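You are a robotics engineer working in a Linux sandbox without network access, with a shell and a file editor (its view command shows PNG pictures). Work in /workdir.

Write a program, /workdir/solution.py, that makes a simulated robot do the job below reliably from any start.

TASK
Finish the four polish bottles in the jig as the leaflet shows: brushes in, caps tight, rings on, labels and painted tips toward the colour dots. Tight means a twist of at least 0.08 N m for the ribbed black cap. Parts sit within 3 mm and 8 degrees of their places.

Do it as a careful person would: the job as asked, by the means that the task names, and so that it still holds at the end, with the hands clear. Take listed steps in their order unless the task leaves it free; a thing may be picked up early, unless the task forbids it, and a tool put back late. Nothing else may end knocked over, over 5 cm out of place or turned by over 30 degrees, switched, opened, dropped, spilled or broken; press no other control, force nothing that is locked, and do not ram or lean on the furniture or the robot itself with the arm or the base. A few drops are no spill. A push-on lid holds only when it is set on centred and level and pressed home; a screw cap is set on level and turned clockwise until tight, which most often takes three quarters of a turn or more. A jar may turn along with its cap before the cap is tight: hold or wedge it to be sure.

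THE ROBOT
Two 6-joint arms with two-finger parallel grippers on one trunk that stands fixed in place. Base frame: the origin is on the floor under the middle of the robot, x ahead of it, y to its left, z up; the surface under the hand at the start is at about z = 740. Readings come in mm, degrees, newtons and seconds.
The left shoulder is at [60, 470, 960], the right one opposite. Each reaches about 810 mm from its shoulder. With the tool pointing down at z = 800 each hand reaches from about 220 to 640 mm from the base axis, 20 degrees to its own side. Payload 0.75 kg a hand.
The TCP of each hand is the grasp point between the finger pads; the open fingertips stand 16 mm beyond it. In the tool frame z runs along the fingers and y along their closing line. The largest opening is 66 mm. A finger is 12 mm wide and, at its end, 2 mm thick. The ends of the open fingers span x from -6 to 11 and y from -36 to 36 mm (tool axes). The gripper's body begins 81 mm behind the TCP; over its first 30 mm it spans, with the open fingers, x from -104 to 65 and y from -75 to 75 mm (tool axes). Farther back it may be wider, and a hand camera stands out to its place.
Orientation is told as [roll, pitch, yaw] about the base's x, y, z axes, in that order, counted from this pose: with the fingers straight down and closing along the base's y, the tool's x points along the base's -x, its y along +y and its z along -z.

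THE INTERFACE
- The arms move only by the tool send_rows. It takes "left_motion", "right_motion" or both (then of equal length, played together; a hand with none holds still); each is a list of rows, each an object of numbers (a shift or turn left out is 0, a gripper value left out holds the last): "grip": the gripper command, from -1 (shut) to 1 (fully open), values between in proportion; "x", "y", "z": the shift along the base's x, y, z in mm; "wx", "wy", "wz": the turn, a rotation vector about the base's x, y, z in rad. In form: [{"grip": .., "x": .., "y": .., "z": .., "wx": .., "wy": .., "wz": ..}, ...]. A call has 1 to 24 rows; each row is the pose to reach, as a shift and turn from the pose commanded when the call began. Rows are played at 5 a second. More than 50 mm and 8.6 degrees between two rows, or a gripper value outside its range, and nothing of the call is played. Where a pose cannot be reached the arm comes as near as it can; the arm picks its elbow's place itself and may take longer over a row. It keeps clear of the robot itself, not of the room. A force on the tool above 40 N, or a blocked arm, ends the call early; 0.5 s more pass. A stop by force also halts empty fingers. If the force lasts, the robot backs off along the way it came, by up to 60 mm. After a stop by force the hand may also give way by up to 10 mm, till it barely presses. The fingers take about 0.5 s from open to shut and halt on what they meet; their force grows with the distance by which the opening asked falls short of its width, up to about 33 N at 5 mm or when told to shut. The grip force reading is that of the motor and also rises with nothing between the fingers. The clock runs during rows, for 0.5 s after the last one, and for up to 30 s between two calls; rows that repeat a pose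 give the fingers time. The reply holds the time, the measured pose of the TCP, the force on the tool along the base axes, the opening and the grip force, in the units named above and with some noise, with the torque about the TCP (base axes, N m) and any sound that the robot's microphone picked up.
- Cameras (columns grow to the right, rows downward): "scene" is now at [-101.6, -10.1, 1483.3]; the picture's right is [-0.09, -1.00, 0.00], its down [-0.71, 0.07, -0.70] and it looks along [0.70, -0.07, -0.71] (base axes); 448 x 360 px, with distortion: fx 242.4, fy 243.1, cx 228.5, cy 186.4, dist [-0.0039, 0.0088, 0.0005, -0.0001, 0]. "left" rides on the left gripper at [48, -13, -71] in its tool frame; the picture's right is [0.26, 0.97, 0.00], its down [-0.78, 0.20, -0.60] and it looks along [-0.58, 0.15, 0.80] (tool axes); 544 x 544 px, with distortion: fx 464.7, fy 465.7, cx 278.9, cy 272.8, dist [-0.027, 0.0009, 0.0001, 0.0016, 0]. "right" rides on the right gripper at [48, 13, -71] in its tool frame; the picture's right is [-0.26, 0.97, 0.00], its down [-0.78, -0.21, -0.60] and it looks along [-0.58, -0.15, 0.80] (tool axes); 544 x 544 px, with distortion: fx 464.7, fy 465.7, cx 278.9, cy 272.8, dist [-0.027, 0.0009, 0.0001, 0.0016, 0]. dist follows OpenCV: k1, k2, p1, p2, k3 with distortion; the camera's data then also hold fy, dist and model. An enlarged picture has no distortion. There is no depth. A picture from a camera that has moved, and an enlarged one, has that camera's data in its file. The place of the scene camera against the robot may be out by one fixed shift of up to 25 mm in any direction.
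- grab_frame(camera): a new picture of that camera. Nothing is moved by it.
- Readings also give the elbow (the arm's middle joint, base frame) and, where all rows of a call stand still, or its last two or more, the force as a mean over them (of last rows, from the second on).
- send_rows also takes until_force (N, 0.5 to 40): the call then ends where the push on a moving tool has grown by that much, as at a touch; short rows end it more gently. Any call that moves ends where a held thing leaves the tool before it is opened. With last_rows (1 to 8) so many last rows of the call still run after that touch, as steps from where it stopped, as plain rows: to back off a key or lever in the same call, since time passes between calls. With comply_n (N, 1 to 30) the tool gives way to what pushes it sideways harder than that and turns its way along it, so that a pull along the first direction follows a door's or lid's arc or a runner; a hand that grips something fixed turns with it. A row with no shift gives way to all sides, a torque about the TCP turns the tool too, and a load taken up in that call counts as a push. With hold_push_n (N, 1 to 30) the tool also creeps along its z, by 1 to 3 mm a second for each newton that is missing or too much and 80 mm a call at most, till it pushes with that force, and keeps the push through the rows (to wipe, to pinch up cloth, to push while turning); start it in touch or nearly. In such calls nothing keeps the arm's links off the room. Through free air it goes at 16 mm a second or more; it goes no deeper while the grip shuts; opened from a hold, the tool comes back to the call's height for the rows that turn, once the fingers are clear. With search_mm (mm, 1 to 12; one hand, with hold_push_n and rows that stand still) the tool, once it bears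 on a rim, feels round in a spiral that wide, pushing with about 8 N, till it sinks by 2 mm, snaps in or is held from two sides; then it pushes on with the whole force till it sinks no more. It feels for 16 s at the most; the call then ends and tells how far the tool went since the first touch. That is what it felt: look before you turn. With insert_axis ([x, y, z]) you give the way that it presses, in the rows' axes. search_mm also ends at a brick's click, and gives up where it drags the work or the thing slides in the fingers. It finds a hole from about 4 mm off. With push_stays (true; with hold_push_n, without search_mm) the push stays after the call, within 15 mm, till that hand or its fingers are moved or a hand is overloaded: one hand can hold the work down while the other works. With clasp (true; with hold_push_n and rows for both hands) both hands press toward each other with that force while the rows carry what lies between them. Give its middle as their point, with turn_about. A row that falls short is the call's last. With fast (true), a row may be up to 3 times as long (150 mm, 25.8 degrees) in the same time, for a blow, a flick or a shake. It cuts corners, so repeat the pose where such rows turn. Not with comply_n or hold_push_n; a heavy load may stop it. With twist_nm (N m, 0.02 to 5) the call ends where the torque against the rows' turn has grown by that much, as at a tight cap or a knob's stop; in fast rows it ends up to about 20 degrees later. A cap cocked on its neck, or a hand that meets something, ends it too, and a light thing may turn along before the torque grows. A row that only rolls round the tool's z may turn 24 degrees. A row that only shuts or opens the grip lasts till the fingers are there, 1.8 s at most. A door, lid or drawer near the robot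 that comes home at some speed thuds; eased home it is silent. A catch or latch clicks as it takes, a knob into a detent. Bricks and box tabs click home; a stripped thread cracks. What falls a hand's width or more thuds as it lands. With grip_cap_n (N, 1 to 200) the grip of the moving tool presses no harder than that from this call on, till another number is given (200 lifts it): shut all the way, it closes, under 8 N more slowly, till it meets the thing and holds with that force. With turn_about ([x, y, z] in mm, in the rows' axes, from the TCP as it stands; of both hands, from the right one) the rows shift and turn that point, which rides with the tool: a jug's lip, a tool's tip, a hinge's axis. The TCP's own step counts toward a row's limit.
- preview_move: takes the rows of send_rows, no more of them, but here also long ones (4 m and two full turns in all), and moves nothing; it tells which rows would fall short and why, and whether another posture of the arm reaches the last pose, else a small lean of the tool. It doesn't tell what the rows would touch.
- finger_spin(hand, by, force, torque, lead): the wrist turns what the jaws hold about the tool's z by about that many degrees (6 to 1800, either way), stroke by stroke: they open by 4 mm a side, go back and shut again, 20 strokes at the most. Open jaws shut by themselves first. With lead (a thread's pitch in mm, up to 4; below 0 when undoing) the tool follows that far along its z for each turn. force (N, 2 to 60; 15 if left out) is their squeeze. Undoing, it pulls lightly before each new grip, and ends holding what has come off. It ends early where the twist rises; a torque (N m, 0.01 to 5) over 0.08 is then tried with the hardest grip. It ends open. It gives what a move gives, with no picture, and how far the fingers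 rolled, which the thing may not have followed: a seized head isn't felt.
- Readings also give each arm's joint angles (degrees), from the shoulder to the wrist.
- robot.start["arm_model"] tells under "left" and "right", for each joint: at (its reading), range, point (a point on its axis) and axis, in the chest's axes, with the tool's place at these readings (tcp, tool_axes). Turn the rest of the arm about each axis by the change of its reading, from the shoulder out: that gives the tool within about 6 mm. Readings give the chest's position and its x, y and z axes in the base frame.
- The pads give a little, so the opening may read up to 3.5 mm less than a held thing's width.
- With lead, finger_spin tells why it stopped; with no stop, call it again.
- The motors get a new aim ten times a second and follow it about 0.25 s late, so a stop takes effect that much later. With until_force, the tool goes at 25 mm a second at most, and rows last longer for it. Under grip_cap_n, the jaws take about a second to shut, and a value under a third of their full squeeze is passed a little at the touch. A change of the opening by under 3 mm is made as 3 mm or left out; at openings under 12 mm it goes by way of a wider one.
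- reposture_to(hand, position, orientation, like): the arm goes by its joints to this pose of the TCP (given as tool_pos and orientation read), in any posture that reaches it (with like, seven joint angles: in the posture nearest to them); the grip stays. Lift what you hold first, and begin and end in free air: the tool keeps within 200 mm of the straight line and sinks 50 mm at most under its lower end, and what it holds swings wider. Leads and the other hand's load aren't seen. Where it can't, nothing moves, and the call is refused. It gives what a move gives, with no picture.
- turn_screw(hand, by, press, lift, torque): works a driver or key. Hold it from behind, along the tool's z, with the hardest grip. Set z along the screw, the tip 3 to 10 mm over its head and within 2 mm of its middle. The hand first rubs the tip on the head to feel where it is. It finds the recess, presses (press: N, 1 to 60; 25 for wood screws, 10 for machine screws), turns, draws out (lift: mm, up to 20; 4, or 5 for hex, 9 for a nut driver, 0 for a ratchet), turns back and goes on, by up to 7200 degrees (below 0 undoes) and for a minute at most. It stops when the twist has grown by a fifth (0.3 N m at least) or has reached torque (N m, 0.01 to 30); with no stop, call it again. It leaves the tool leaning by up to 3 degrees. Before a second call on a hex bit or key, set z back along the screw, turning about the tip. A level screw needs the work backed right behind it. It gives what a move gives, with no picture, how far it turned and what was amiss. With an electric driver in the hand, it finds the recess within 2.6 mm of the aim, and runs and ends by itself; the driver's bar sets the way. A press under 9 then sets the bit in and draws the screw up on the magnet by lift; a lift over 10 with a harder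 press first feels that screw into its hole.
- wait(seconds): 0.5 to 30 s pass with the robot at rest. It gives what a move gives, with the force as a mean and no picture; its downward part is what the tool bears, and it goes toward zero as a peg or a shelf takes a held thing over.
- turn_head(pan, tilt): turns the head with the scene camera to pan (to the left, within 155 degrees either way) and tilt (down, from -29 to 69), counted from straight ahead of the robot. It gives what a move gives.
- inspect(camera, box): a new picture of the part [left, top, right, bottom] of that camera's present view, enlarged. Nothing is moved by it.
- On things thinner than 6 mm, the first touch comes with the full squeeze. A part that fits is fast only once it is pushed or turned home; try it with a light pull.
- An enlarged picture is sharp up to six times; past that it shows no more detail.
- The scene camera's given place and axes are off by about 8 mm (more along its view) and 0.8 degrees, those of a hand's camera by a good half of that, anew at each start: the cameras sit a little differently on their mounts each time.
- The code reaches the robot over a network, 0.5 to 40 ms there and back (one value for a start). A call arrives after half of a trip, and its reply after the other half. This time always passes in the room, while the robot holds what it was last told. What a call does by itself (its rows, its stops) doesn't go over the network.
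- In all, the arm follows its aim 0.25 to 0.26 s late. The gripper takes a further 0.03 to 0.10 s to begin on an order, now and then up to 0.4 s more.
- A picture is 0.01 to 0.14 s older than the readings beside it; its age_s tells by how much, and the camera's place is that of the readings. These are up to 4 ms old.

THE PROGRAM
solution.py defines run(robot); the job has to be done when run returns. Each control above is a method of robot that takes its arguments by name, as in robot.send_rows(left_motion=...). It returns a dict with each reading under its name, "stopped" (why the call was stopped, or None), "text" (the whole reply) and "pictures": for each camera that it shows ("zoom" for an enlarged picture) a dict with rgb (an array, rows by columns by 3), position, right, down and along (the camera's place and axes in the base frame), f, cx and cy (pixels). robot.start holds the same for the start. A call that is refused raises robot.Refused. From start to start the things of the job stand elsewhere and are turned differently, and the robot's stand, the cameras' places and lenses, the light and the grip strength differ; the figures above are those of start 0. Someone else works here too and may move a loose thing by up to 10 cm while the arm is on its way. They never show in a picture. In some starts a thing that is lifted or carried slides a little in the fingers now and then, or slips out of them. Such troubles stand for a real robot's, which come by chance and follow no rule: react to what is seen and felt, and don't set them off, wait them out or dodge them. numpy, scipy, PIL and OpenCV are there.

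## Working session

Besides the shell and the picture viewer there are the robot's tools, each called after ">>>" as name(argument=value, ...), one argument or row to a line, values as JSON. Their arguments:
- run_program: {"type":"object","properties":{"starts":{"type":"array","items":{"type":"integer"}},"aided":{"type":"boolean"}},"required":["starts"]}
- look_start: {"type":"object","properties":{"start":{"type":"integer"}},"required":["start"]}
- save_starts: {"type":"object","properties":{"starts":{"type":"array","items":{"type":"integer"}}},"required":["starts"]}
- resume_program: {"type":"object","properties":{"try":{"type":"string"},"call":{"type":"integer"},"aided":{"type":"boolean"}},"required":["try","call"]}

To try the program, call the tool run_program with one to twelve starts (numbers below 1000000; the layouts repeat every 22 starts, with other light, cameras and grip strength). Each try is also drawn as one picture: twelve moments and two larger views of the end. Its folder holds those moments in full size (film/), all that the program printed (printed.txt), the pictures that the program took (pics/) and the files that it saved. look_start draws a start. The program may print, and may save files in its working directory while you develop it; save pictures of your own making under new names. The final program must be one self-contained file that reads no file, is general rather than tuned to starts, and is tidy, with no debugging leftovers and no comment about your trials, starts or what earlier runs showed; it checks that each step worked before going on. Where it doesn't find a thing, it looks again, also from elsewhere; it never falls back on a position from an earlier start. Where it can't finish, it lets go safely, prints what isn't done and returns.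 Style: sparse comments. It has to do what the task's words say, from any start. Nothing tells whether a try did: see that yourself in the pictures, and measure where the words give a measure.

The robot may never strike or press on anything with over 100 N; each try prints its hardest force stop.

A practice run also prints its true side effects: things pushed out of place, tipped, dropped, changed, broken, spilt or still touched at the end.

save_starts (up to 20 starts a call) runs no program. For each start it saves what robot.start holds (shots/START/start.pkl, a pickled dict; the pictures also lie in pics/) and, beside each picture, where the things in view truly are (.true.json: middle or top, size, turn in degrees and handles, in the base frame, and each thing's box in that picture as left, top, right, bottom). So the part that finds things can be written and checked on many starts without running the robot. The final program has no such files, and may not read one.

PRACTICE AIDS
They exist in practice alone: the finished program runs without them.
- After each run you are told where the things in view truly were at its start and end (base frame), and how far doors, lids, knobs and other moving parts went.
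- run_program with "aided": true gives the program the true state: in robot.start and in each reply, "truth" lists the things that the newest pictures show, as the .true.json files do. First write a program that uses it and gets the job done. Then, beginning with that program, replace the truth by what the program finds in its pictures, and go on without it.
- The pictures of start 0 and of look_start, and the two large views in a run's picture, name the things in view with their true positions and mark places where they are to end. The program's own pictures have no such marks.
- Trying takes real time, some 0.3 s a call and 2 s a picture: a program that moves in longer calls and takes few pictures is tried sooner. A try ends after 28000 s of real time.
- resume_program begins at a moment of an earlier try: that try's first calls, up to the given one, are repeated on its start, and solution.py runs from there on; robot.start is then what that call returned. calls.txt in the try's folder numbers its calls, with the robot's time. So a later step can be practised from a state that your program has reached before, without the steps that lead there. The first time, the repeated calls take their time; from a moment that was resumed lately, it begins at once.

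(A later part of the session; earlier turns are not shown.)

>>> run_program(
  starts=[18,13,5,6,7,8],
  aided=true,
)

```text
start 18: the program ran to its end; ended at 2321 s after 1467 calls; force stops 0; side effects: none; picture: runs/036_start18/film.png
truly, at the start (base frame, mm): capping jig middle [593.0, 189.0, 752.0], turned 2.0 degrees; square pink bottle middle [630.0, 441.0, 768.0], turned 135.0 degrees; bottle brush middle [527.0, -159.0, 778.0], turned -90.0 degrees; pink swatch ring middle [551.0, 429.0, 750.0], turned 93.0 degrees; square teal bottle middle [608.0, 334.0, 772.0], turned -121.0 degrees; bottle brush middle [593.0, -159.0, 778.0], turned -90.0 degrees; teal swatch ring middle [659.0, 356.0, 753.0], turned 3.0 degrees; square purple bottle middle [734.0, 281.0, 772.0], turned -21.0 degrees; bottle brush middle [659.0, -159.0, 778.0], turned -90.0 degrees; purple swatch ring middle [530.0, 382.0, 753.0], turned -87.0 degrees; square orange bottle middle [625.0, 277.0, 772.0], turned 97.0 degrees; bottle brush middle [725.0, -159.0, 778.0], turned -90.0 degrees; orange swatch ring middle [530.0, 329.0, 753.0], turned -65.0 degrees; ribbed black cap middle [518.0, -121.0, 757.0], turned 118.0 degrees; ribbed black cap middle [564.0, -251.0, 758.0], turned 156.0 degrees; ribbed black cap middle [465.0, -244.0, 750.0], turned -159.0 degrees
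truly, at the end (base frame, mm): capping jig middle [346.0, -18.0, 752.0], turned 73.0 degrees; square pink bottle middle [313.0, -120.0, 773.0], turned 73.0 degrees; pink swatch ring middle [323.0, -124.0, 790.0], turned 73.0 degrees; square teal bottle middle [332.0, -52.0, 773.0], turned 73.0 degrees; teal swatch ring middle [342.0, -56.0, 790.0], turned 70.0 degrees; square purple bottle middle [353.0, 18.0, 773.0], turned 73.0 degrees; purple swatch ring middle [362.0, 15.0, 790.0], turned 73.0 degrees; square orange bottle middle [374.0, 87.0, 773.0], turned 73.0 degrees; orange swatch ring middle [385.0, 85.0, 790.0], turned 74.0 degrees; ribbed black cap middle [374.0, 87.0, 803.0], turned -110.0 degrees; ribbed black cap middle [332.0, -52.0, 803.0], turned -31.0 degrees; ribbed black cap middle [313.0, -120.0, 803.0], turned -169.0 degrees; ribbed black cap middle [353.0, 18.0, 803.0], turned -47.0 degrees; black powder jar middle [496.0, -440.0, 761.0], turned -90.0 degrees; purple powder jar middle [496.0, -505.0, 761.0], turned -90.0 degrees; yellow powder jar middle [561.0, -440.0, 761.0], turned -90.0 degrees
All four bottles are finished.

start 13: the program ran to its end; ended at 2160 s after 1423 calls; force stops 0; side effects: none; picture: runs/036_start13/film.png
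truly, at the start (base frame, mm): capping jig middle [524.0, 127.0, 752.0], turned -9.0 degrees; square pink bottle middle [584.0, 202.0, 754.0], turned 125.0 degrees; pink swatch ring middle [542.0, 348.0, 753.0], turned -90.0 degrees; square teal bottle middle [538.0, 288.0, 772.0], turned 167.0 degrees; bottle brush middle [543.0, -209.0, 778.0], turned -90.0 degrees; teal swatch ring middle [717.0, 377.0, 751.0], turned 170.0 degrees; square purple bottle middle [682.0, 202.0, 754.0], turned -84.0 degrees; bottle brush middle [609.0, -209.0, 778.0], turned -90.0 degrees; purple swatch ring middle [645.0, 363.0, 753.0], turned -40.0 degrees; square orange bottle middle [499.0, 219.0, 768.0], turned 140.0 degrees; bottle brush middle [675.0, -209.0, 778.0], turned -90.0 degrees; orange swatch ring middle [569.0, 396.0, 750.0], turned -89.0 degrees; ribbed black cap middle [477.0, -79.0, 750.0], turned 69.0 degrees; ribbed black cap middle [523.0, -243.0, 758.0], turned 173.0 degrees; ribbed black cap middle [509.0, -295.0, 758.0], turned 45.0 degrees; ribbed black cap middle [675.0, -281.0, 766.0], turned -90.0 degrees
truly, at the end (base frame, mm): capping jig middle [360.0, -29.0, 752.0], turned 63.0 degrees; square pink bottle middle [307.0, -124.0, 773.0], turned 63.0 degrees; pink swatch ring middle [316.0, -129.0, 790.0], turned 63.0 degrees; square teal bottle middle [341.0, -59.0, 773.0], turned 62.0 degrees; teal swatch ring middle [733.0, 373.0, 749.0], turned 164.0 degrees; square purple bottle middle [373.0, 5.0, 773.0], turned 63.0 degrees; purple swatch ring middle [383.0, 1.0, 790.0], turned 64.0 degrees; square orange bottle middle [406.0, 69.0, 773.0], turned 63.0 degrees; orange swatch ring middle [416.0, 65.0, 790.0], turned 63.0 degrees; ribbed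 black cap middle [373.0, 5.0, 803.0], turned 113.0 degrees; ribbed black cap middle [341.0, -59.0, 803.0], turned 126.0 degrees; ribbed black cap middle [307.0, -124.0, 803.0], turned -34.0 degrees; ribbed black cap middle [406.0, 69.0, 803.0], turned -56.0 degrees; black powder jar middle [446.0, -490.0, 761.0], turned -90.0 degrees; purple powder jar middle [446.0, -555.0, 761.0], turned -90.0 degrees; yellow powder jar middle [511.0, -490.0, 761.0], turned -90.0 degrees
Not done (no way to grasp the ring): ring of the teal place.

start 5: the program ran to its end; ended at 2173 s after 1406 calls; force stops 0; side effects: none; picture: runs/036_start5/film.png
truly, at the start (base frame, mm): capping jig middle [530.0, 61.0, 752.0], turned 42.0 degrees; square pink bottle middle [493.0, 342.0, 772.0], turned 163.0 degrees; pink swatch ring middle [585.0, 376.0, 753.0], turned -38.0 degrees; square teal bottle middle [514.0, 422.0, 754.0], turned -81.0 degrees; bottle brush middle [543.0, -209.0, 778.0], turned -90.0 degrees; teal swatch ring middle [680.0, 329.0, 753.0], turned 56.0 degrees; square purple bottle middle [485.0, 261.0, 772.0], turned -42.0 degrees; bottle brush middle [609.0, -209.0, 778.0], turned -90.0 degrees; purple swatch ring middle [641.0, 403.0, 747.0], turned -176.0 degrees; square orange bottle middle [553.0, 294.0, 772.0], turned 67.0 degrees; bottle brush middle [675.0, -209.0, 778.0], turned -90.0 degrees; orange swatch ring middle [556.0, 223.0, 749.0], turned -62.0 degrees; ribbed black cap middle [445.0, -129.0, 750.0], turned -49.0 degrees; ribbed black cap middle [518.0, -258.0, 758.0], turned 133.0 degrees; ribbed black cap middle [499.0, -304.0, 758.0], turned 132.0 degrees; ribbed black cap middle [675.0, -281.0, 766.0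], turned -90.0 degrees
truly, at the end (base frame, mm): capping jig middle [357.0, -15.0, 752.0], turned 68.0 degrees; square pink bottle middle [314.0, -114.0, 773.0], turned 68.0 degrees; pink swatch ring middle [323.0, -119.0, 790.0], turned 68.0 degrees; square teal bottle middle [340.0, -47.0, 773.0], turned 68.0 degrees; teal swatch ring middle [350.0, -51.0, 790.0], turned 68.0 degrees; square purple bottle middle [367.0, 20.0, 773.0], turned 68.0 degrees; purple swatch ring middle [377.0, 17.0, 790.0], turned 68.0 degrees; square orange bottle middle [394.0, 88.0, 773.0], turned 68.0 degrees; orange swatch ring middle [404.0, 85.0, 790.0], turned 68.0 degrees; ribbed black cap middle [367.0, 20.0, 803.0], turned 128.0 degrees; ribbed black cap middle [340.0, -47.0, 803.0], turned -30.0 degrees; ribbed black cap middle [314.0, -114.0, 803.0], turned 148.0 degrees; ribbed black cap middle [394.0, 88.0, 803.0], turned -53.0 degrees; black powder jar middle [446.0, -490.0, 761.0], turned -90.0 degrees; purple powder jar middle [446.0, -555.0, 761.0], turned -90.0 degrees; yellow powder jar middle [511.0, -490.0, 761.0], turned -90.0 degrees
All four bottles are finished.

start 6: the program ran to its end; ended at 2006 s after 1287 calls; force stops 0; side effects: none; picture: runs/036_start6/film.png
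truly, at the start (base frame, mm): capping jig middle [566.0, -39.0, 752.0], turned -6.0 degrees; square pink bottle middle [645.0, 267.0, 772.0], turned 3.0 degrees; bottle brush middle [477.0, -209.0, 778.0], turned -90.0 degrees; pink swatch ring middle [542.0, 348.0, 753.0], turned -90.0 degrees; square teal bottle middle [466.0, 195.0, 754.0], turned -99.0 degrees; bottle brush middle [543.0, -209.0, 778.0], turned -90.0 degrees; teal swatch ring middle [635.0, 395.0, 749.0], turned 108.0 degrees; square purple bottle middle [705.0, 300.0, 772.0], turned 171.0 degrees; bottle brush middle [609.0, -209.0, 778.0], turned -90.0 degrees; purple swatch ring middle [476.0, 348.0, 753.0], turned -90.0 degrees; square orange bottle middle [707.0, 354.0, 772.0], turned 112.0 degrees; bottle brush middle [675.0, -209.0, 778.0], turned -90.0 degrees; orange swatch ring middle [554.0, 290.0, 753.0], turned 142.0 degrees; ribbed black cap middle [532.0, -367.0, 750.0], turned 108.0 degrees; ribbed black cap middle [531.0, -170.0, 757.0], turned 84.0 degrees; ribbed black cap middle [448.0, -244.0, 758.0], turned -89.0 degrees
truly, at the end (base frame, mm): capping jig middle [344.0, -12.0, 752.0], turned 72.0 degrees; square pink bottle middle [308.0, -114.0, 773.0], turned 72.0 degrees; pink swatch ring middle [318.0, -116.0, 790.0], turned 72.0 degrees; square teal bottle middle [330.0, -46.0, 773.0], turned 71.0 degrees; teal swatch ring middle [340.0, -49.0, 790.0], turned 71.0 degrees; square purple bottle middle [352.0, 24.0, 773.0], turned 72.0 degrees; purple swatch ring middle [363.0, 21.0, 790.0], turned 73.0 degrees; square orange bottle middle [374.0, 91.0, 773.0], turned 72.0 degrees; orange swatch ring middle [385.0, 88.0, 790.0], turned 72.0 degrees; ribbed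 black cap middle [330.0, -46.0, 803.0], turned -145.0 degrees; ribbed black cap middle [374.0, 91.0, 803.0], turned -83.0 degrees; ribbed black cap middle [308.0, -114.0, 803.0], turned 86.0 degrees; ribbed black cap middle [352.0, 24.0, 803.0], turned -40.0 degrees; black powder jar middle [446.0, -490.0, 761.0], turned -90.0 degrees; purple powder jar middle [446.0, -555.0, 761.0], turned -90.0 degrees; yellow powder jar middle [511.0, -490.0, 761.0], turned -90.0 degrees
All four bottles are finished.

start 7: the program ran to its end; ended at 1909 s after 1241 calls; force stops 0; side effects: none; picture: runs/036_start7/film.png
truly, at the start (base frame, mm): capping jig middle [548.0, -37.0, 752.0], turned 168.0 degrees; square pink bottle middle [620.0, 268.0, 772.0], turned -88.0 degrees; bottle brush middle [477.0, -209.0, 778.0], turned -90.0 degrees; pink swatch ring middle [628.0, 226.0, 751.0], turned 89.0 degrees; square teal bottle middle [488.0, 263.0, 772.0], turned -88.0 degrees; bottle brush middle [543.0, -209.0, 778.0], turned -90.0 degrees; teal swatch ring middle [704.0, 276.0, 753.0], turned 8.0 degrees; square purple bottle middle [561.0, 313.0, 772.0], turned 131.0 degrees; bottle brush middle [609.0, -209.0, 778.0], turned -90.0 degrees; purple swatch ring middle [494.0, 390.0, 747.0], turned -137.0 degrees; square orange bottle middle [554.0, 265.0, 772.0], turned -88.0 degrees; bottle brush middle [675.0, -209.0, 778.0], turned -90.0 degrees; orange swatch ring middle [579.0, 393.0, 748.0], turned 134.0 degrees; ribbed black cap middle [505.0, -294.0, 758.0], turned 21.0 degrees; ribbed black cap middle [563.0, -359.0, 750.0], turned 92.0 degrees; ribbed black cap middle [444.0, -286.0, 758.0], turned 4.0 degrees
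truly, at the end (base frame, mm): capping jig middle [340.0, 13.0, 752.0], turned 113.0 degrees; square pink bottle middle [380.0, -87.0, 773.0], turned 113.0 degrees; pink swatch ring middle [390.0, -84.0, 790.0], turned 113.0 degrees; square teal bottle middle [352.0, -22.0, 773.0], turned 113.0 degrees; teal swatch ring middle [363.0, -18.0, 790.0], turned 113.0 degrees; square purple bottle middle [322.0, 45.0, 773.0], turned 113.0 degrees; purple swatch ring middle [333.0, 49.0, 790.0], turned 113.0 degrees; square orange bottle middle [295.0, 111.0, 773.0], turned 113.0 degrees; orange swatch ring middle [304.0, 116.0, 790.0], turned 114.0 degrees; ribbed black cap middle [352.0, -22.0, 803.0], turned -53.0 degrees; ribbed black cap middle [322.0, 45.0, 803.0], turned 76.0 degrees; ribbed black cap middle [380.0, -87.0, 803.0], turned 174.0 degrees; ribbed black cap middle [295.0, 111.0, 803.0], turned -49.0 degrees; black powder jar middle [446.0, -490.0, 761.0], turned -90.0 degrees; purple powder jar middle [446.0, -555.0, 761.0], turned -90.0 degrees; yellow powder jar middle [511.0, -490.0, 761.0], turned -90.0 degrees
All four bottles are finished.

start 8: the program ran to its end; ended at 2121 s after 1377 calls; force stops 0; side effects: none; picture: runs/036_start8/film.png
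truly, at the start (base frame, mm): capping jig middle [553.0, 94.0, 752.0], turned -6.0 degrees; square pink bottle middle [606.0, 269.0, 772.0], turned -88.0 degrees; pink swatch ring middle [536.0, 343.0, 753.0], turned -88.0 degrees; square teal bottle middle [474.0, 265.0, 772.0], turned -88.0 degrees; bottle brush middle [543.0, -209.0, 778.0], turned -90.0 degrees; teal swatch ring middle [649.0, 369.0, 753.0], turned 86.0 degrees; square purple bottle middle [713.0, 203.0, 754.0], turned 27.0 degrees; bottle brush middle [609.0, -209.0, 778.0], turned -90.0 degrees; purple swatch ring middle [470.0, 341.0, 753.0], turned -88.0 degrees; square orange bottle middle [527.0, 252.0, 772.0], turned 153.0 degrees; bottle brush middle [675.0, -209.0, 778.0], turned -90.0 degrees; orange swatch ring middle [603.0, 314.0, 753.0], turned -78.0 degrees; ribbed black cap middle [546.0, -245.0, 758.0], turned 117.0 degrees; ribbed black cap middle [419.0, -273.0, 750.0], turned -175.0 degrees; ribbed black cap middle [543.0, -305.0, 758.0], turned 148.0 degrees; ribbed black cap middle [461.0, -360.0, 750.0], turned 52.0 degrees
truly, at the end (base frame, mm): capping jig middle [366.0, 33.0, 752.0], turned -60.0 degrees; square pink bottle middle [314.0, 128.0, 773.0], turned -61.0 degrees; pink swatch ring middle [305.0, 123.0, 790.0], turned -61.0 degrees; square teal bottle middle [351.0, 66.0, 773.0], turned -60.0 degrees; teal swatch ring middle [649.0, 369.0, 753.0], turned 86.0 degrees; square purple bottle middle [387.0, 4.0, 773.0], turned -150.0 degrees; purple swatch ring middle [470.0, 341.0, 753.0], turned -88.0 degrees; square orange bottle middle [422.0, -59.0, 773.0], turned -60.0 degrees; orange swatch ring middle [413.0, -63.0, 790.0], turned -61.0 degrees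; ribbed black cap middle [545.0, -246.0, 758.0], turned 117.0 degrees; ribbed black cap middle [314.0, 128.0, 803.0], turned -152.0 degrees; ribbed black cap middle [542.0, -306.0, 758.0], turned 152.0 degrees; ribbed black cap middle [422.0, -59.0, 803.0], turned 103.0 degrees; black powder jar middle [446.0, -490.0, 761.0], turned -90.0 degrees; purple powder jar middle [446.0, -555.0, 761.0], turned -90.0 degrees; yellow powder jar middle [511.0, -490.0, 761.0], turned -90.0 degrees
Not done (the brush cannot be put there with this grasp): bottle of the purple place, brush of the teal place, brush of the purple place, cap of the teal place, cap of the purple place, ring of the teal place, ring of the purple place.
```

```bash
cd /workdir && ./sm 036 13 | cut -c1-220 | head -70
```

```text
## 036_start13 picks 20 pulls 4 rocks 1/5 twists 0.18/106 0.25/107 0.22/107 0.20/107  heights 38.1 31.5 37.8 30.9 37.8 31.9 38.0 32.0 
[525 898s v92] sight_load 0.90 n63 [-5.1 0.1 4.1 0. 1.4 -0. ] SLID 
[1210 1835s v123] TROUBLE advance ['ring', 1] no way to grasp the ring
[1213 1840s v125] TROUBLE advance ['ring', 1] no way to grasp the ring
[1253 1905s v133] TROUBLE advance ['ring', 3] the left arm was stopped: stopped in row 23 (left hand): the arm was blocked; the commanded pose is now 
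[1265 1932s v139] TROUBLE advance ['ring', 3] the ring is not where it was seen
[1286 1949s v156] survey missing [('ring', 'orange', 1)]
[1347 2051s v185] search missing [('ring', 'orange', 1)]
[1358 2064s v192] TROUBLE advance ['ring', 3] the left arm was stopped: stopped in row 3 (left hand): the arm was blocked; the commanded pose is now t
[1423 2157s v219] END real 956 cpu 82
```

```bash
cd /workdir && cat sm; grep -c TROUBLE runs/036_*/log.txt; grep TROUBLE runs/036_start8/log.txt | cut -c1-160 | head -50
```

```text
#!/bin/bash
# sm N [start]: short summary of a run
n=${1:-$(ls /workdir/runs | sort -n | tail -1 | cut -d_ -f1)}
for d in /workdir/runs/${n}_start${2:-*}; do echo "## $(basename $d) picks $(grep -c '] pick' $d/log.txt) pulls $(grep -c '] pull' $d/log.txt) rocks $(grep -c 'rock True' $d/log.txt)/$(grep -c '] rock' $d/log.txt) twists $(grep '] screw' $d/log.txt | awk '{printf "%s/%s ",$5,$7}') heights $(grep '] sight_cap' $d/log.txt | awk '{printf "%s ",$6}')"
grep -E "TROUBLE|text|SLID|secure|scene$|CRASH|END|Error|missing \[\(" $d/log.txt | tr -s ' ' | cut -c1-${W:-150} | awk '{k=$0; sub(/^\[[^]]*\]/,"",k); if(seen[k]++<2) print}' | head -${N:-14}; done
runs/036_start13/log.txt:15
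runs/036_start18/log.txt:6
runs/036_start5/log.txt:0
runs/036_start6/log.txt:0
runs/036_start7/log.txt:0
runs/036_start8/log.txt:24
[242 398s v53] TROUBLE advance ['bottle', 2] the bottle does not sit right
[289 493s v63] TROUBLE advance ['bottle', 2] the bottle is not where it was seen
[330 550s v88] TROUBLE advance ['bottle', 2] the bottle is not where it was seen
[365 599s v110] TROUBLE advance ['bottle', 2] the bottle is not where it was seen
[406 665s v134] TROUBLE advance ['bottle', 2] the bottle is not where it was seen
[454 740s v160] TROUBLE advance ['bottle', 2] the bottle is not where it was seen
[521 858s v194] TROUBLE advance ['bottle', 2] the bottle is not where it was seen
[564 922s v219] TROUBLE advance ['bottle', 2] the bottle is not where it was seen
[646 1064s v259] TROUBLE advance ['bottle', 2] the left arm was stopped: stopped in row 12 (left hand): the arm was blocked (hand on something outside); the com
[720 1182s v298] TROUBLE advance ['bottle', 2] the left arm was stopped: stopped in row 14 (left hand): the arm was blocked; the commanded pose is now the measu
[801 1321s v338] TROUBLE advance ['bottle', 2] the left arm was stopped: stopped in row 13 (left hand): the arm was blocked (hand on something outside); the com
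[890 1462s v351] TROUBLE advance ['brush', 1] the brush does not go in
[927 1516s v356] TROUBLE advance ['brush', 1] out of reach
[930 1521s v358] TROUBLE advance ['brush', 1] the brush cannot be put there with this grasp
[932 1521s v360] TROUBLE advance ['brush', 1] the brush cannot be put there with this grasp
[934 1521s v362] TROUBLE advance ['brush', 1] the brush cannot be put there with this grasp
[936 1521s v364] TROUBLE advance ['brush', 1] the brush cannot be put there with this grasp
[938 1521s v366] TROUBLE advance ['brush', 1] the brush cannot be put there with this grasp
[940 1521s v368] TROUBLE advance ['brush', 1] the brush cannot be put there with this grasp
[942 1521s v370] TROUBLE advance ['brush', 1] the brush cannot be put there with this grasp
[944 1521s v372] TROUBLE advance ['brush', 1] the brush cannot be put there with this grasp
[946 1521s v374] TROUBLE advance ['brush', 1] the brush cannot be put there with this grasp
[948 1521s v376] TROUBLE advance ['brush', 1] the brush cannot be put there with this grasp
[950 1521s v378] TROUBLE advance ['brush', 3] the brush cannot be put there with this grasp
```

```bash
cd /workdir && ./ln 036_start8 195 335 | cut -c1-230
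```

```text
[199 336s v47] pick pur-bottle (344.6,286.4,753.9) yaw 84 tilt 90.5 opening 26.7 held [0.83 0. 0.54]
[201 342s v48] sight_load 0.78 n112 [ 0.8 0.1 -1.7 0.2 0.6 0.4] 
[206 347s v48] lower short -0.4 miss [ 1.2 -1.1 0.4 -0.3 -0.2 -0. ] F [-3.0, 2.3, 11.2]
[209 351s v48] plan pur-bottle left final True cost 0.6 w 28.0 open 44 tilt 0/0 to (384.7,4.9,773.0) yaw -60 tilt 0.0
[218 364s v49] pick pur-bottle (344.3,290.9,763.0) yaw -35 tilt 0.8 opening 26.7 held [-0.4 0. -0.71]
[220 369s v50] sight_load 0.65 n110 [ 0.1 0.3 -0.9 0.2 0.4 0.3] 
[232 383s v50] lower short -0.2 miss [-1.3 -0. 0.2 0.2 0.2 0.1] F [-8.3, 12.0, 11.5]
[242 398s v53] TROUBLE advance ['bottle', 2] the bottle does not sit right
[246 405s v55] find_jig (364.5,34.5,765.0) yaw -60 tilt 0.0 remote 19 [([366.0, 33.0, 752.0], -60.0, 0)]
[252 420s v58] locate ora-bottle (525.9,253.3,772.7) yaw 152 tilt 0.1 views 3 oriented True [([527.0, 252.0, 772.0], 153.0, 0)]
[252 420s v58] plan ora-bottle left final True cost 4.3 w 12.4 open 28 tilt 18/18 to (420.5,-57.9,773.0) yaw -60 tilt 0.0
[261 438s v59] pick ora-bottle (525.6,253.3,772.3) yaw 153 tilt 0.1 opening 11.3 held [ 0.21 -0. 1.07]
[264 448s v60] sight_load 0.68 n74 [-0.4 0. 0.4 0.6 0.1 -0.1] 
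[276 463s v60] lower short -0.9 miss [-1. 1. 0.9 0.2 0.2 -0.1] F [1.8, -2.8, 9.1]
[283 480s v61] confirm OK ora-bottle 3 [([423.0, -60.0, 773.0], -60.0, 0)] jig [([366.0, 33.0, 752.0], -60.0, 0)]
[289 493s v63] TROUBLE advance ['bottle', 2] the bottle is not where it was seen
[294 503s v65] find_jig (364.5,34.5,765.0) yaw -60 tilt 0.0 remote 19 [([366.0, 33.0, 752.0], -60.0, 0)]
[299 503s v70] find_boards (574.6,311.9,748.0) yaw -178 tilt 0.0 | (581.9,-246.8,748.0) yaw -0 tilt 0.0 racked 4
[310 507s v80] survey missing [('bottle', 'purple', 1)]
[326 540s v86] search missing []
[330 550s v88] TROUBLE advance ['bottle', 2] the bottle is not where it was seen
[334 559s v90] find_jig (364.5,34.5,765.0) yaw -60 tilt 0.0 remote 19 [([366.0, 33.0, 752.0], -60.0, 0)]
```

```bash
cd /workdir && cat src/20_vision.py src/25_find.py
```

```text
# ------------------------------------------------------------------ vision

def ramp(value, low, high):
    return np.clip((value - low) / (high - low), 0, 1)


def white_balance(rgb):
    """Channel gains that give the plain surroundings one and the same warm grey."""
    pixels = np.float32(rgb[::3, ::3]).reshape(-1, 3)
    top = pixels.max(1)
    plain = pixels[(top > 0.6 * np.percentile(top, 85)) & (pixels.min(1) > 0.7 * top)]
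    return np.float32((1, 0.95, 0.93)) / np.median(plain / plain[:, :1], 0)


class View:
    """An undistorted picture with the pose of its camera."""

    def __init__(self, rgb, f, centre, T, screens=(), slop=1.5):
        self.image = np.float32(rgb) * np.float32(160 / max(np.percentile(rgb[::4, ::4].max(2), 85), 60))
        self.f, self.centre, self.T, self.screens = f, np.array(centre, float), T, list(screens)
        self.size = np.array(rgb.shape[1::-1])
        self.slop, self.tones = slop, {}

    @property
    def eye(self):
        return self.T[:3, 3]

    def renew(self):
        """Takes over what has been learnt about the camera's place since."""
        change = self.camera.place(self.q) @ inv(self.T)
        for body in [self] + self.screens:
            body.T = change @ body.T

    def project(self, points):
        p = (points - self.eye) @ self.T[:3, :3]
        return self.f * p[..., :2] / np.maximum(p[..., 2:], 1.0) + self.centre

    def rays(self, uv):
        uv = np.asarray(uv, float)
        return unit(np.concatenate([(uv - self.centre) / self.f, np.ones_like(uv[..., :1])], -1)) @ self.T[:3, :3].T

    def on_level(self, uv, z):
        rays = self.rays(uv)
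        return self.eye + rays * ((z - self.eye[2]) / np.minimum(rays[..., 2], -1e-3))[..., None]

    def scale(self, point):
        """Pixels for a millimetre at that place."""
        return self.f / np.maximum((point - self.eye) @ self.T[:3, 2], 1.0)

    def shows(self, uv, border=3):
        return np.all((uv >= border) & (uv < self.size - border), -1)

    def tone(self, name):
        """For each pixel, how well it matches a tone, from 0 to 1."""
        if not self.tones:
            self.smooth = cv2.GaussianBlur(self.image, (0, 0), 0.8)
            self.tones["hsv"] = cv2.split(cv2.cvtColor(self.smooth, cv2.COLOR_RGB2HSV))
        if name not in self.tones:
            self.tones[name] = np.float32(tone_match(name, *self.tones["hsv"]))
        return self.tones[name]

    def blobs(self, name, least, known=(), thick=1):
        """Middles and areas of the patches of a tone, leaving out thin lines and the known clouds of points."""
        mask = np.uint8(self.tone(name) > 0.5)
        for points in known:
            stamp(mask, self.project(points.mean(0) + (points - points.mean(0)) * 1.15), 0)
        if thick > 1:
            mask = cv2.morphologyEx(mask, cv2.MORPH_CLOSE, np.ones((thick // 2, thick // 2)))
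            mask = cv2.morphologyEx(mask, cv2.MORPH_OPEN, cv2.getStructuringElement(cv2.MORPH_ELLIPSE, (thick, thick)))
        _, _, stats, centres = cv2.connectedComponentsWithStats(mask)
        keep = np.flatnonzero(stats[1:, 4] >= least) + 1
        return centres[keep], stats[keep, 4]


def stamp(canvas, uv, value):
    cv2.fillConvexPoly(canvas, np.int32(np.round(cv2.convexHull(np.float32(uv)) * 8)), value, shift=3)


def tone_match(name, hue, sat, value):
    def band(middle, width):
        return ramp(np.abs(wrap(hue - middle)), width + 4, width - 4)

    if name == "black":
        return ramp(value + sat * value, 125, 85)
    if name == "white":
        return ramp(sat, 0.35, 0.2) * ramp(value, 60, 100)
    lit = ramp(sat * value, 8, 20)
    if name == "pink":
        return band(335, 22) * ramp(sat, 0.22, 0.34) * lit
    if name == "teal":
        return band(178, 30) * ramp(sat, 0.22, 0.38) * lit
    if name == "purple":
        return band(275, 28) * ramp(sat, 0.25, 0.4) * lit
    if name == "orange":
        return band(12, 14) * ramp(sat, 0.58, 0.7) * lit
    return band(33, 10) * ramp(sat, 0.28, 0.4) * lit


def sample(image, uv):
    uv = np.float32(uv)
    return cv2.remap(image, uv[..., 0], uv[..., 1], cv2.INTER_LINEAR, borderMode=cv2.BORDER_REPLICATE)


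def hidden(eye, points, bodies, tones=None, skip=None, grow=1.5):
    """Which points lie behind one of the bodies, or before one of their own tone."""
    reach = norm(points - eye)
    rays = (points - eye) / reach[:, None]
    out = np.zeros(len(points), bool)
    for body in bodies:
        origin, local = apply(inv(body.T), eye), rays @ body.T[:3, :3]
        for solid in body.shape.solids:
            to = solid.centre - origin
            near = np.flatnonzero(to @ to - (local @ to) ** 2 < (solid.radius + grow) ** 2)
            if skip is not None:
                near = near[skip[near] != id(solid)]
            if len(near):
                entry = solid.entry(origin, local[near], grow)
                out[near] |= entry < reach[near] - 2 * grow - 0.5
                if tones is not None and solid.tone:
                    out[near] |= np.isfinite(entry) & (tones[near] == solid.tone)
    return out


def outline(view, shape, T, others=()):
    """Points on the visible edges of a shape, their outward normals in the picture, their tones."""
    pieces = []
    for solid in shape.solids:
        if solid.traced:
            points = apply(T, solid.points)
            uv = view.project(points)
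            loop = cv2.convexHull(np.float32(uv), returnPoints=False)[:, 0]
            loop = np.r_[loop, loop[0]]
            run = np.r_[0, np.cumsum(norm(np.diff(uv[loop], axis=0)) + 1e-6)]
            count = int(np.clip(run[-1] / view.scale(points.mean(0)) / shape.step, 12, 160))
            at = np.interp((np.arange(count) + 0.5) / count * run[-1], run, np.arange(len(run)))
            a, b = points[loop[at.astype(int)]], points[loop[at.astype(int) + 1]]
            pieces.append((a + (b - a) * (at % 1)[:, None], unit(b - a), solid.tone, id(solid)))
    for mark in shape.marks:
        rays = unit(apply(inv(T), view.eye) - mark.points)
        rise = rays @ mark.facing
        keep = rise > 0.15
        if mark.window:
            radius, level = mark.window
            keep = norm((mark.points * rays[:, 2:] + rays * (level - mark.points[:, 2:]))[:, :2]) < radius * abs(rise)
        along = -mark.along * np.sign(rise)[:, None] @ T[:3, :3].T
        pieces.append((apply(T, mark.points[keep]), along[keep], mark.tone, id(shape.solids[0]) if mark.window else 0))
    counts = [len(piece[0]) for piece in pieces]
    points, along = (np.vstack([piece[i] for piece in pieces]) for i in (0, 1))
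    tones = np.repeat(np.array([piece[2] for piece in pieces], object), counts)
    owners = np.repeat([piece[3] for piece in pieces], counts)
    uv = view.project(points)
    normals = unit(view.project(points + 0.1 * along) - uv)[:, ::-1] * (1, -1)
    keep = view.shows(uv) & ~hidden(view.eye, points, others, tones)
    traced = owners != 0
    if len(shape.solids) > 1:
        keep &= ~hidden(view.eye, points, [Body(shape, T)], np.where(traced, tones, None), owners, 0.1)
    return points[keep], normals[keep], tones[keep]


def find_edges(view, uv, normals, tones, radius):
    """Offset along each normal to the likeliest edge, and how clear that edge is."""
    view.tone("black")
    pitch = max(0.5, radius / 12, min(radius, 5) / 4)
    steps = np.arange(-radius - 5 * pitch, radius + 5.1 * pitch, pitch)
    line = uv[:, None] + normals[:, None] * steps[:, None]
    aside = normals[:, None, ::-1] * (1.5, -1.5)
    profile = sum(sample(view.smooth, line + k * aside) for k in (-1, 0, 1)) / 3
    slope = norm(profile[:, 2:] - profile[:, :-2]) / np.sqrt(2 * pitch)
    before, here, after = slope[:, 3:-5], slope[:, 4:-4], slope[:, 5:-3]
    clear = ramp(here, 1.2, 6) * ((here >= before) & (here > after))
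    for tone in set(tones) - {None}:
        rows = tones == tone
        match = profile[rows].max(2) if tone == "black" else sample(view.tone(tone), line[rows])
        inside = (match[:, :-10] + match[:, 2:-8]) / 2
        outside = (match[:, 8:-2] + match[:, 10:]) / 2
        if tone == "black":
            clear[rows] *= ramp(inside / (outside + 5), 0.95, 0.7) * ramp(inside, 135, 95)
        else:
            least = 0.8 * inside if tone == "white" else 0.5 * (1 - outside)
            clear[rows] *= np.maximum(ramp(inside - outside, 0, 0.5), least)
    offsets = steps[5:-5]
    best = (clear * np.minimum(here, 40) ** 0.3 * np.exp(-(offsets / radius) ** 2)).argmax(1)
    a, b, c, clear = (m[np.arange(len(uv)), best] for m in (before, here, after, clear))
    return offsets[best] + pitch * np.clip((a - c) / np.minimum(2 * (a - 2 * b + c), -1e-6), -1, 1), clear


def pixel_motion(view, points, normals, about):
    """How far points move along their normals in the picture for each part of a step."""
    p = (points - view.eye) @ view.T[:3, :3]
    g = np.c_[normals, -np.sum(normals * p[:, :2], 1) / p[:, 2]] * (view.f / p[:, 2:]) @ view.T[:3, :3].T
    return np.hstack([g, np.radians(np.cross(points - about, g))])


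class Fit:
    """A shape drawn onto the edges in pictures, starting from a guess with its covariance.

    The pose is the one that the first picture shows; each other camera may be off a little.
    """

    def __init__(self, views, shape, guess, cov, others=(), reach=4.0, start=None):
        self.shape, self.T, self.cov = shape, guess if start is None else start, cov
        self.score, self.count = 0.0, 0
        prior = np.linalg.inv(block_diag(cov, *[spread(*[view.slop] * 3, 0.3, 0.3, 0.3) for view in views[1:]]))
        slips = np.zeros((len(views), 6))
        for stage in np.geomspace(reach, 0.6, int(2.5 + 2 * np.log(reach / 0.6))):
            traces = [self.trace(view, moved(self.T, slip), stage, others) for view, slip in zip(views, slips)]
            counts = [len(trace[0]) for trace in traces]
            if counts[0] < 10:
                return
            points, motion, offset, clear = (np.concatenate(column) for column in zip(*traces))
            source = np.repeat(np.arange(len(views)), counts)
            J = np.hstack([motion] + [motion * (source == i)[:, None] for i in range(1, len(views))])
            drift = np.r_[gap(self.T, guess, self.T[:3, 3]), slips[1:].ravel()]
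            step = np.zeros(len(prior))
            for width in (0.4, 0.25, 0.15, 0.15):
                weight = 11 * clear / (1 + ((offset - J @ step) / width) ** 2)
                info = (J.T * weight) @ J
                step = np.linalg.solve(info + prior, (J.T * weight) @ offset - prior @ drift)
            self.T = moved(self.T, step[:6])
            slips[1:] += step[6:].reshape(-1, 6)
        self.good = clear / (1 + ((offset - J @ step) / 0.5) ** 4)
        self.scores = [self.good[source == i].sum() / max(count, 1) for i, count in enumerate(counts)]
        self.score, self.count = self.good.sum() / (len(points) + 2), counts[0]
        self.info, self.cov = info[:6, :6], np.linalg.inv(info + prior)[:6, :6]
        self.poses = [moved(self.T, slip) for slip in slips]
        self.points, self.source = points, source

    def trace(self, view, T, reach, others):
        """Edge points, how they move and how far off they are, in units of the search radius."""
        points, normals, tones = outline(view, self.shape, T, view.screens + list(others))
        if not len(points):
            return points, np.zeros((0, 6)), np.zeros(0), np.zeros(0)
        radius = max(2.0, reach * view.scale(T[:3, 3]))
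        offset, clear = find_edges(view, view.project(points), normals, tones, radius)
        return points, pixel_motion(view, points, normals, T[:3, 3]) / radius, offset / radius, clear


def spot_jig(view, guess=None, cov=None, filled=()):
    """The pose of the jig that puts its dots, or the bottles in filled pockets, on blobs of their colours; or None."""
    spots = []
    for slot, colour in enumerate(COLOURS):
        uv, area = view.blobs(colour, 15)
        anchor, least, most = (POCKETS[slot] + Z * 12, 250, 2000) if slot in filled else (DOTS[slot], 60, 300)
        places = view.on_level(uv, JIG_TOP + anchor[2])
        slant = np.abs(view.rays(uv)[:, 2]) / (view.rays(uv) @ view.T[:3, 2])
        size = area / view.scale(places) ** 2 / slant
        near = True if guess is None else norm(places - apply(guess, anchor)) < 60
        keep = (size > least) & (size < most) & near
        spots.append([None] + [(slot, pixel, place @ (1, 1j, 0), anchor @ (1, 1j, 0))
                               for pixel, place in zip(uv[keep], places[keep])][:6])
    best = (1, None)
    for choice in itertools.product(*spots):
        if choice.count(None) < 2:
            have, uv, places, anchors = map(np.array, zip(*filter(None, choice)))
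            spin, origin = np.linalg.lstsq(np.c_[anchors, np.ones(len(have))], places, rcond=None)[0]
            miss = np.abs(places - origin - spin * anchors).max()
            worth = len(have) - miss / (8 if filled else 4) - 6 * abs(abs(spin) - 1)
            if worth > best[0]:
                best = (worth, flat(origin.real, origin.imag, JIG_TOP, np.angle(spin, deg=True)), have, uv)
    if best[1] is None:
        return None
    _, T, have, uv = best
    if guess is None:
        return T
    T, prior = guess, np.linalg.inv(cov)
    for _ in range(5):
        points = apply(T, DOTS[have])
        J = np.vstack([pixel_motion(view, points, np.tile(n, (len(have), 1)), T[:3, 3]) for n in np.eye(2)])
        miss = (uv - view.project(points)).T.ravel()
        T = moved(T, np.linalg.solve(J.T @ J + prior, J.T @ miss - prior @ gap(T, guess, T[:3, 3])))
    return T


def spot_board(view, shape, others, last=None):
    """Fits a board to the largest patch of wood; its brushes, or else its last pose, tell which way round it lies."""
    wood = cv2.morphologyEx(np.uint8(view.tone("wood") > 0.5), cv2.MORPH_OPEN, np.ones((5, 5)))
    patches = cv2.findContours(wood, cv2.RETR_EXTERNAL, cv2.CHAIN_APPROX_SIMPLE)[0]
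    if not patches:
        return None
    border = view.on_level(max(patches, key=cv2.contourArea)[:, 0], TABLE + 8)
    (x, y), (a, b), yaw = cv2.minAreaRect(np.float32(border[:, :2]))
    cov = spread(20, 20, 8, 1, 1, 5)
    fits = [Fit([view], shape, flat(x, y, TABLE + 8, yaw + 90 * (b > a) + flip), cov, others, 25) for flip in (0, 180)]
    if last:
        best = max(fits, key=lambda fit: fit.T[:3, 0] @ last.T[:3, 0])
    else:
        best = max(fits, key=lambda fit: fit.score + 0.1 * (shape is BRUSH_BOARD) * len(racked_brushes(view, fit.T)))
    return best if best.score > 0.45 else None


def racked_brushes(view, T):
    """The holes of the rack over which a white head shows."""
    holes = apply(T, RACK_HOLES)
    heads = holes[:, None] + lathe((2.5, 16), (2.5, 22))
    white = [sample(view.tone("white"), view.project(heads + d)).mean(1) for d in grid((-3, 0, 3), (-3, 0, 3), [0])]
    return holes[np.max(white, 0) > 0.5]


def detect_racked(views, at, span, board):
    """The best fit of a brush that hangs in the rack near a point."""
    def fit_at(start, views):
        rack = Body(board.shape, shifted(board.T, start - at))
        return Fit(views, BRUSH, pose(start), spread(5, 5, 1.5, 0.7, 0.7, 1), [rack], 3.5)

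    steps = np.linspace(-span, span, span // 3 + 1)
    best = max((fit_at(at + d, views[:1]) for d in grid(steps, steps, [0])), key=lambda fit: fit.score)
    return fit_at(best.T[:3, 3], views)


def floor_at(point, supports):
    for body in supports:
        solid = body.shape.solids[0]
        if solid.distance(np.r_[apply(inv(body.T), point)[:2], solid.centre[2]]) < 0:
            return body.at[2]
    return TABLE


def detect_fallen(views, at, span, others, supports, last):
    """The best fit of a brush that lies near a point with its bristles on a dark speck, or None."""
    view, fits = views[0], []
    for speck in view.blobs("black", 6)[0]:
        for floor in {TABLE} | {body.at[2] for body in supports}:
            tip = view.on_level(speck, floor + 2.4)
            if norm((tip - at)[:2]) < span + 22 and floor_at(tip, supports) == floor:
                fits += [Fit([view], BRUSH, pose(tip - R @ BRISTLES, R), spread(2, 2, 1, 4, 4, 4), others, 2.5)
                         for R in BRUSH.attitudes]
    starts = [fit.T for fit in sorted(fits, key=lambda fit: -fit.score)[:2]]
    starts += [shifted(T, d) for T in last for d in grid((-4, 0, 4), (-4, 0, 4), [0])]
    fits = [Fit(views, BRUSH, T, spread(4, 4, 2, 6, 6, 6), others, 2.5) for T in starts]
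    for fit in fits:
        bristles = apply(fit.T, BRISTLES + np.outer(range(-3, 4), Z))
        dark = max(sample(seen.tone("black"), seen.project(bristles)[None]).mean() for seen in views)
        fit.score = (fit.score + 0.08) * ramp(dark, 0.1, 0.5) * ramp(fit.count, 45, 75)
    return max(fits, key=lambda fit: fit.score, default=None)


def levelled(shape, T, within=10):
    """The pose made exactly upright or lying if it nearly is, else None."""
    R = T[:3, :3]
    axes = {"bottle": (X, -X, Y, -Y, Z), "ring": (Z, -Z), "cap": (Z, -Z, unit(R[2] * (1, 1, 0)))}.get(shape.name, ())
    for axis in axes:
        tilt = angle(R @ axis, Z)
        if tilt < within and norm(axis) > 0:
            return pose(T[:3, 3], turn(unit(np.cross(R @ axis, Z)) * tilt) @ R)
    return None


def grounded(shape, T, eye, floor):
    """The pose slid along the line of sight till the thing touches that level."""
    ray = T[:3, 3] - eye
    return shifted(T, ray / ray[2] * (floor - apply(T, shape.points)[:, 2].min()))


def at_rest(views, shape, T, others, supports, reach):
    """Fits of a thing that lies level or leans on something, marked down as far as they are unlikely."""
    def nearest(fit):
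        filled = apply(fit.T, shape.surface)
        return min([solid.distance(apply(inv(body.T), filled)).min()
                    for body in supports for solid in body.shape.solids], default=9.0)

    level, eye = levelled(shape, T), views[0].eye
    fits = []
    if level is not None:
        for floor in {TABLE} | {body.at[2] for body in supports}:
            guess = grounded(shape, level, eye, floor)
            if any(floor_at(guess[:3, 3] + d, supports) == floor for d in circle(4, 0, 4)):
                fits.append(Fit(views, shape, guess, spread(6, 6, 1, 0.4, 0.4, 10), others, reach + 1))
    if level is None or angle(level[:3, 2], T[:3, 2]) > 3:
        fit = Fit(views, shape, grounded(shape, T, eye, TABLE), spread(8, 8, 3, 10, 10, 12), others, reach)
        fit = Fit(views, shape, grounded(shape, fit.T, eye, TABLE), spread(6, 6, 1.5, 8, 8, 8), others, 1.5, fit.T)
        fit.score -= 0.03 + 0.07 * ramp(nearest(fit), 2, 5)
        fits.append(fit)
    for fit in fits:
        fit.score -= 0.2 * ramp(-nearest(fit), 2.5, 6) + 0.05 * (shape.name == "ring" and fit.T[2, 2] < 0.5)
    return fits


def proposals(view, shape, at, span, others, count):
    """Poses near a point in which the shape covers the most of its tone."""
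    half = int(shape.radius * 1.15 + 2)
    size = 2 * (half + int(span)) + 1
    patch = View(np.zeros((size, size, 3), np.uint8), norm(at - view.eye), (size // 2, size // 2),
                 pose(view.eye, frame_with_z(at - view.eye, view.T[:3, 0])))
    pixels = grid(range(size), range(size))[:, ::-1]
    rays = patch.rays(pixels)
    uv = view.project(view.eye + 100 * rays).reshape(size, size, 2)
    blur = max(0.4 * view.scale(at), 0.3)
    own, white = (sample(cv2.GaussianBlur(view.tone(name), (0, 0), blur), uv) for name in (shape.tone, "white"))
    if shape.name == "cap":
        own = cv2.morphologyEx(own, cv2.MORPH_CLOSE, np.ones((4, 4)))
    if shape.name == "bottle":
        own = np.maximum(own, white * cv2.morphologyEx(own, cv2.MORPH_CLOSE, np.ones((17, 17))) * 0.6)
    tones = np.full(len(rays), shape.tone, object)
    known = view.shows(uv) & ~hidden(view.eye, view.eye + (patch.f - 8) * rays, view.screens + others,
                                     tones, grow=0.5).reshape(size, size)
    evidence = [np.float32((own - 0.3) * known), np.float32(0.7 * (white - 0.5) * known)]
    found = []
    for R in shape.attitudes:
        T, canvas = pose(at, R), np.zeros((size, size), np.uint8)
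        for solid in sorted(shape.solids, key=lambda solid: -norm(apply(T, solid.centre) - view.eye)):
            stamp(canvas, patch.project(apply(T, solid.points)), 1 + (solid.tone != shape.tone))
        rims = [np.float32(patch.project(apply(T, mark.points))) for mark in shape.marks if mark.window]
        if rims:
            area, hole = cv2.intersectConvexConvex(*map(cv2.convexHull, rims))
            if area > 4:
                stamp(canvas, hole, 0)
        canvas = canvas[size // 2 - half:size // 2 + half + 1, size // 2 - half:size // 2 + half + 1]
        match = sum(cv2.matchTemplate(evidence[i - 1], np.float32(canvas == i), cv2.TM_CCORR)
                    for i in range(1, canvas.max() + 1))
        _, worth, _, corner = cv2.minMaxLoc(match)
        found.append((worth, pose(view.eye + patch.f * patch.rays(np.add(corner, half)), R)))
    chosen = {True: [], False: []}
    for worth, T in sorted(found, key=lambda option: -option[0]):
        steady = levelled(shape, T) is not None
        group = chosen[steady]
        if worth > 50 and len(group) < count and all(differ(shape, T, U) for U in group):
            group.append(T)
    return chosen[True] + chosen[False]


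def differ(shape, A, B):
    if norm(A[:3, 3] - B[:3, 3]) > 6:
        return True
    R = A[:3, :3].T @ B[:3, :3]
    spin = abs(wrap(heading(R[:, 0]), 90 if shape.name == "bottle" else 360))
    return R[2, 2] < 0.92 or (spin > 22 and shape.name in ("bottle", "ring"))


def turned_over(T):
    return T @ pose(R=turn(X * 180))


def detect(views, shape, at, span, others, supports, last=()):
    """The best fit of a thing that rests near a point or in one of its last poses, or None."""
    if shape is BRUSH:
        return detect_fallen(views, at, span, others, supports, last)
    fits = []
    for view in views[:2]:
        for T in proposals(view, shape, at, span, others, 5 if shape.name == "bottle" else 3):
            tries = at_rest([view], shape, T, others, supports, 3.5)
            fits += sorted(tries, key=lambda fit: -fit.score)[:2]
    starts = []
    for fit in sorted(fits, key=lambda fit: -fit.score):
        if fit.score > 0.2 and len(starts) < 6 and all(differ(shape, fit.T, T) for T in starts):
            starts.append(fit.T)
    if shape.name == "cap":
        starts = starts[:3] + [T @ pose(Z * along) for T in starts[:1] for along in (-5, 5)]
        starts += [turned_over(T) for T in starts]
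    fits = [fit for T in starts + list(last) for fit in at_rest(views, shape, T, others, supports, 3.0)]
    return max(fits, key=lambda fit: fit.score, default=None)


def patch_values(view, image, T, points, facing, others):
    """The picture's values at those points of a face that show, and how squarely it is seen."""
    points = apply(T, points)
    uv = view.project(points)
    shown = view.shows(uv) & ~hidden(view.eye, points, view.screens + others, grow=1.0)
    weight = ramp(unit(view.eye - points.mean(0)) @ T[:3, :3] @ facing, 0.2, 0.45) * ramp(shown.mean(), 0.2, 0.5)
    return (np.median(sample(image, uv[None, shown])), weight) if weight else (0.0, 0.0)


def quarter(T, count):
    return T @ pose(R=turn(Z * 90 * count))


def label_signs(view, T, colour, others):
    """For each side of a bottle: above 0 where the label shows, below 0 where there is none."""
    signs = np.zeros(4)
    for k in range(4):
        (label, weight), (foot, _) = (
            patch_values(view, view.tone(colour), quarter(T, k), grid(range(-8, 9, 2), [-14], heights), -Y, others)
            for heights in (range(-4, 6), range(-19, -9)))
        white, _ = patch_values(view, view.tone("white"), quarter(T, k), grid(range(-8, 9, 2), [-14], range(-4, 6)), -Y, others)
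        signs[k] = weight * (-1 if label > 0.6 else (label < 0.3) * max(foot > 0.5, 0.6 * (white > 0.7)))
    return signs


def bore_signs(view, T, others):
    """For the lower and the upper end of a cap: above 0 where the bore shows, below 0 where it is shut."""
    view.tone("black")
    signs = np.zeros(2)
    for k, end in enumerate((-1, 1)):
        (inner, weight), (rim, seen) = (
            patch_values(view, view.smooth.sum(2), T, lathe(*[(r, 18 * end) for r in radii]), Z * end, others)
            for radii in ((2, 3.5, 5), (7.6, 8.2)))
        signs[k] = min(weight, seen) * (2 * ramp(inner / max(rim, 1), 0.93, 0.8) - 1)
    return signs
```

```bash
cd /workdir && grep -n "pur-bottle" runs/036_start8/log.txt | head -12 | cut -c1-200; ./vw 036_start8 43-53,61-63,86,87 6 0.55
```

```text
26:[169 284s v44] locate pur-bottle (711.6,204.2,754.1) yaw -98 tilt 90.1 views 3 oriented True [([713.0, 203.0, 754.0], 27.0, 90)]
27:[169 284s v44] plan pur-bottle left final False cost 12.2 w 28.0 open 51 tilt 40/27 to (345.0,290.0,754.0) yaw -63 tilt 90.0
29:[177 298s v45] pick pur-bottle (712.3,204.3,754.1) yaw -82 tilt 90.3 opening 27.0 held [0.53 0.   1.06]
32:[189 319s v46] plan pur-bottle left final False cost 6.3 w 28.0 open 44 tilt 45/45 to (345.0,290.0,764.0) yaw -36 tilt 0.0
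33:[199 336s v47] pick pur-bottle (344.6,286.4,753.9) yaw 84 tilt 90.5 opening 26.7 held [0.83 0.   0.54]
36:[209 351s v48] plan pur-bottle left final True cost 0.6 w 28.0 open 44 tilt 0/0 to (384.7,4.9,773.0) yaw -60 tilt 0.0
37:[218 364s v49] pick pur-bottle (344.3,290.9,763.0) yaw -35 tilt 0.8 opening 26.7 held [-0.4   0.   -0.71]
```

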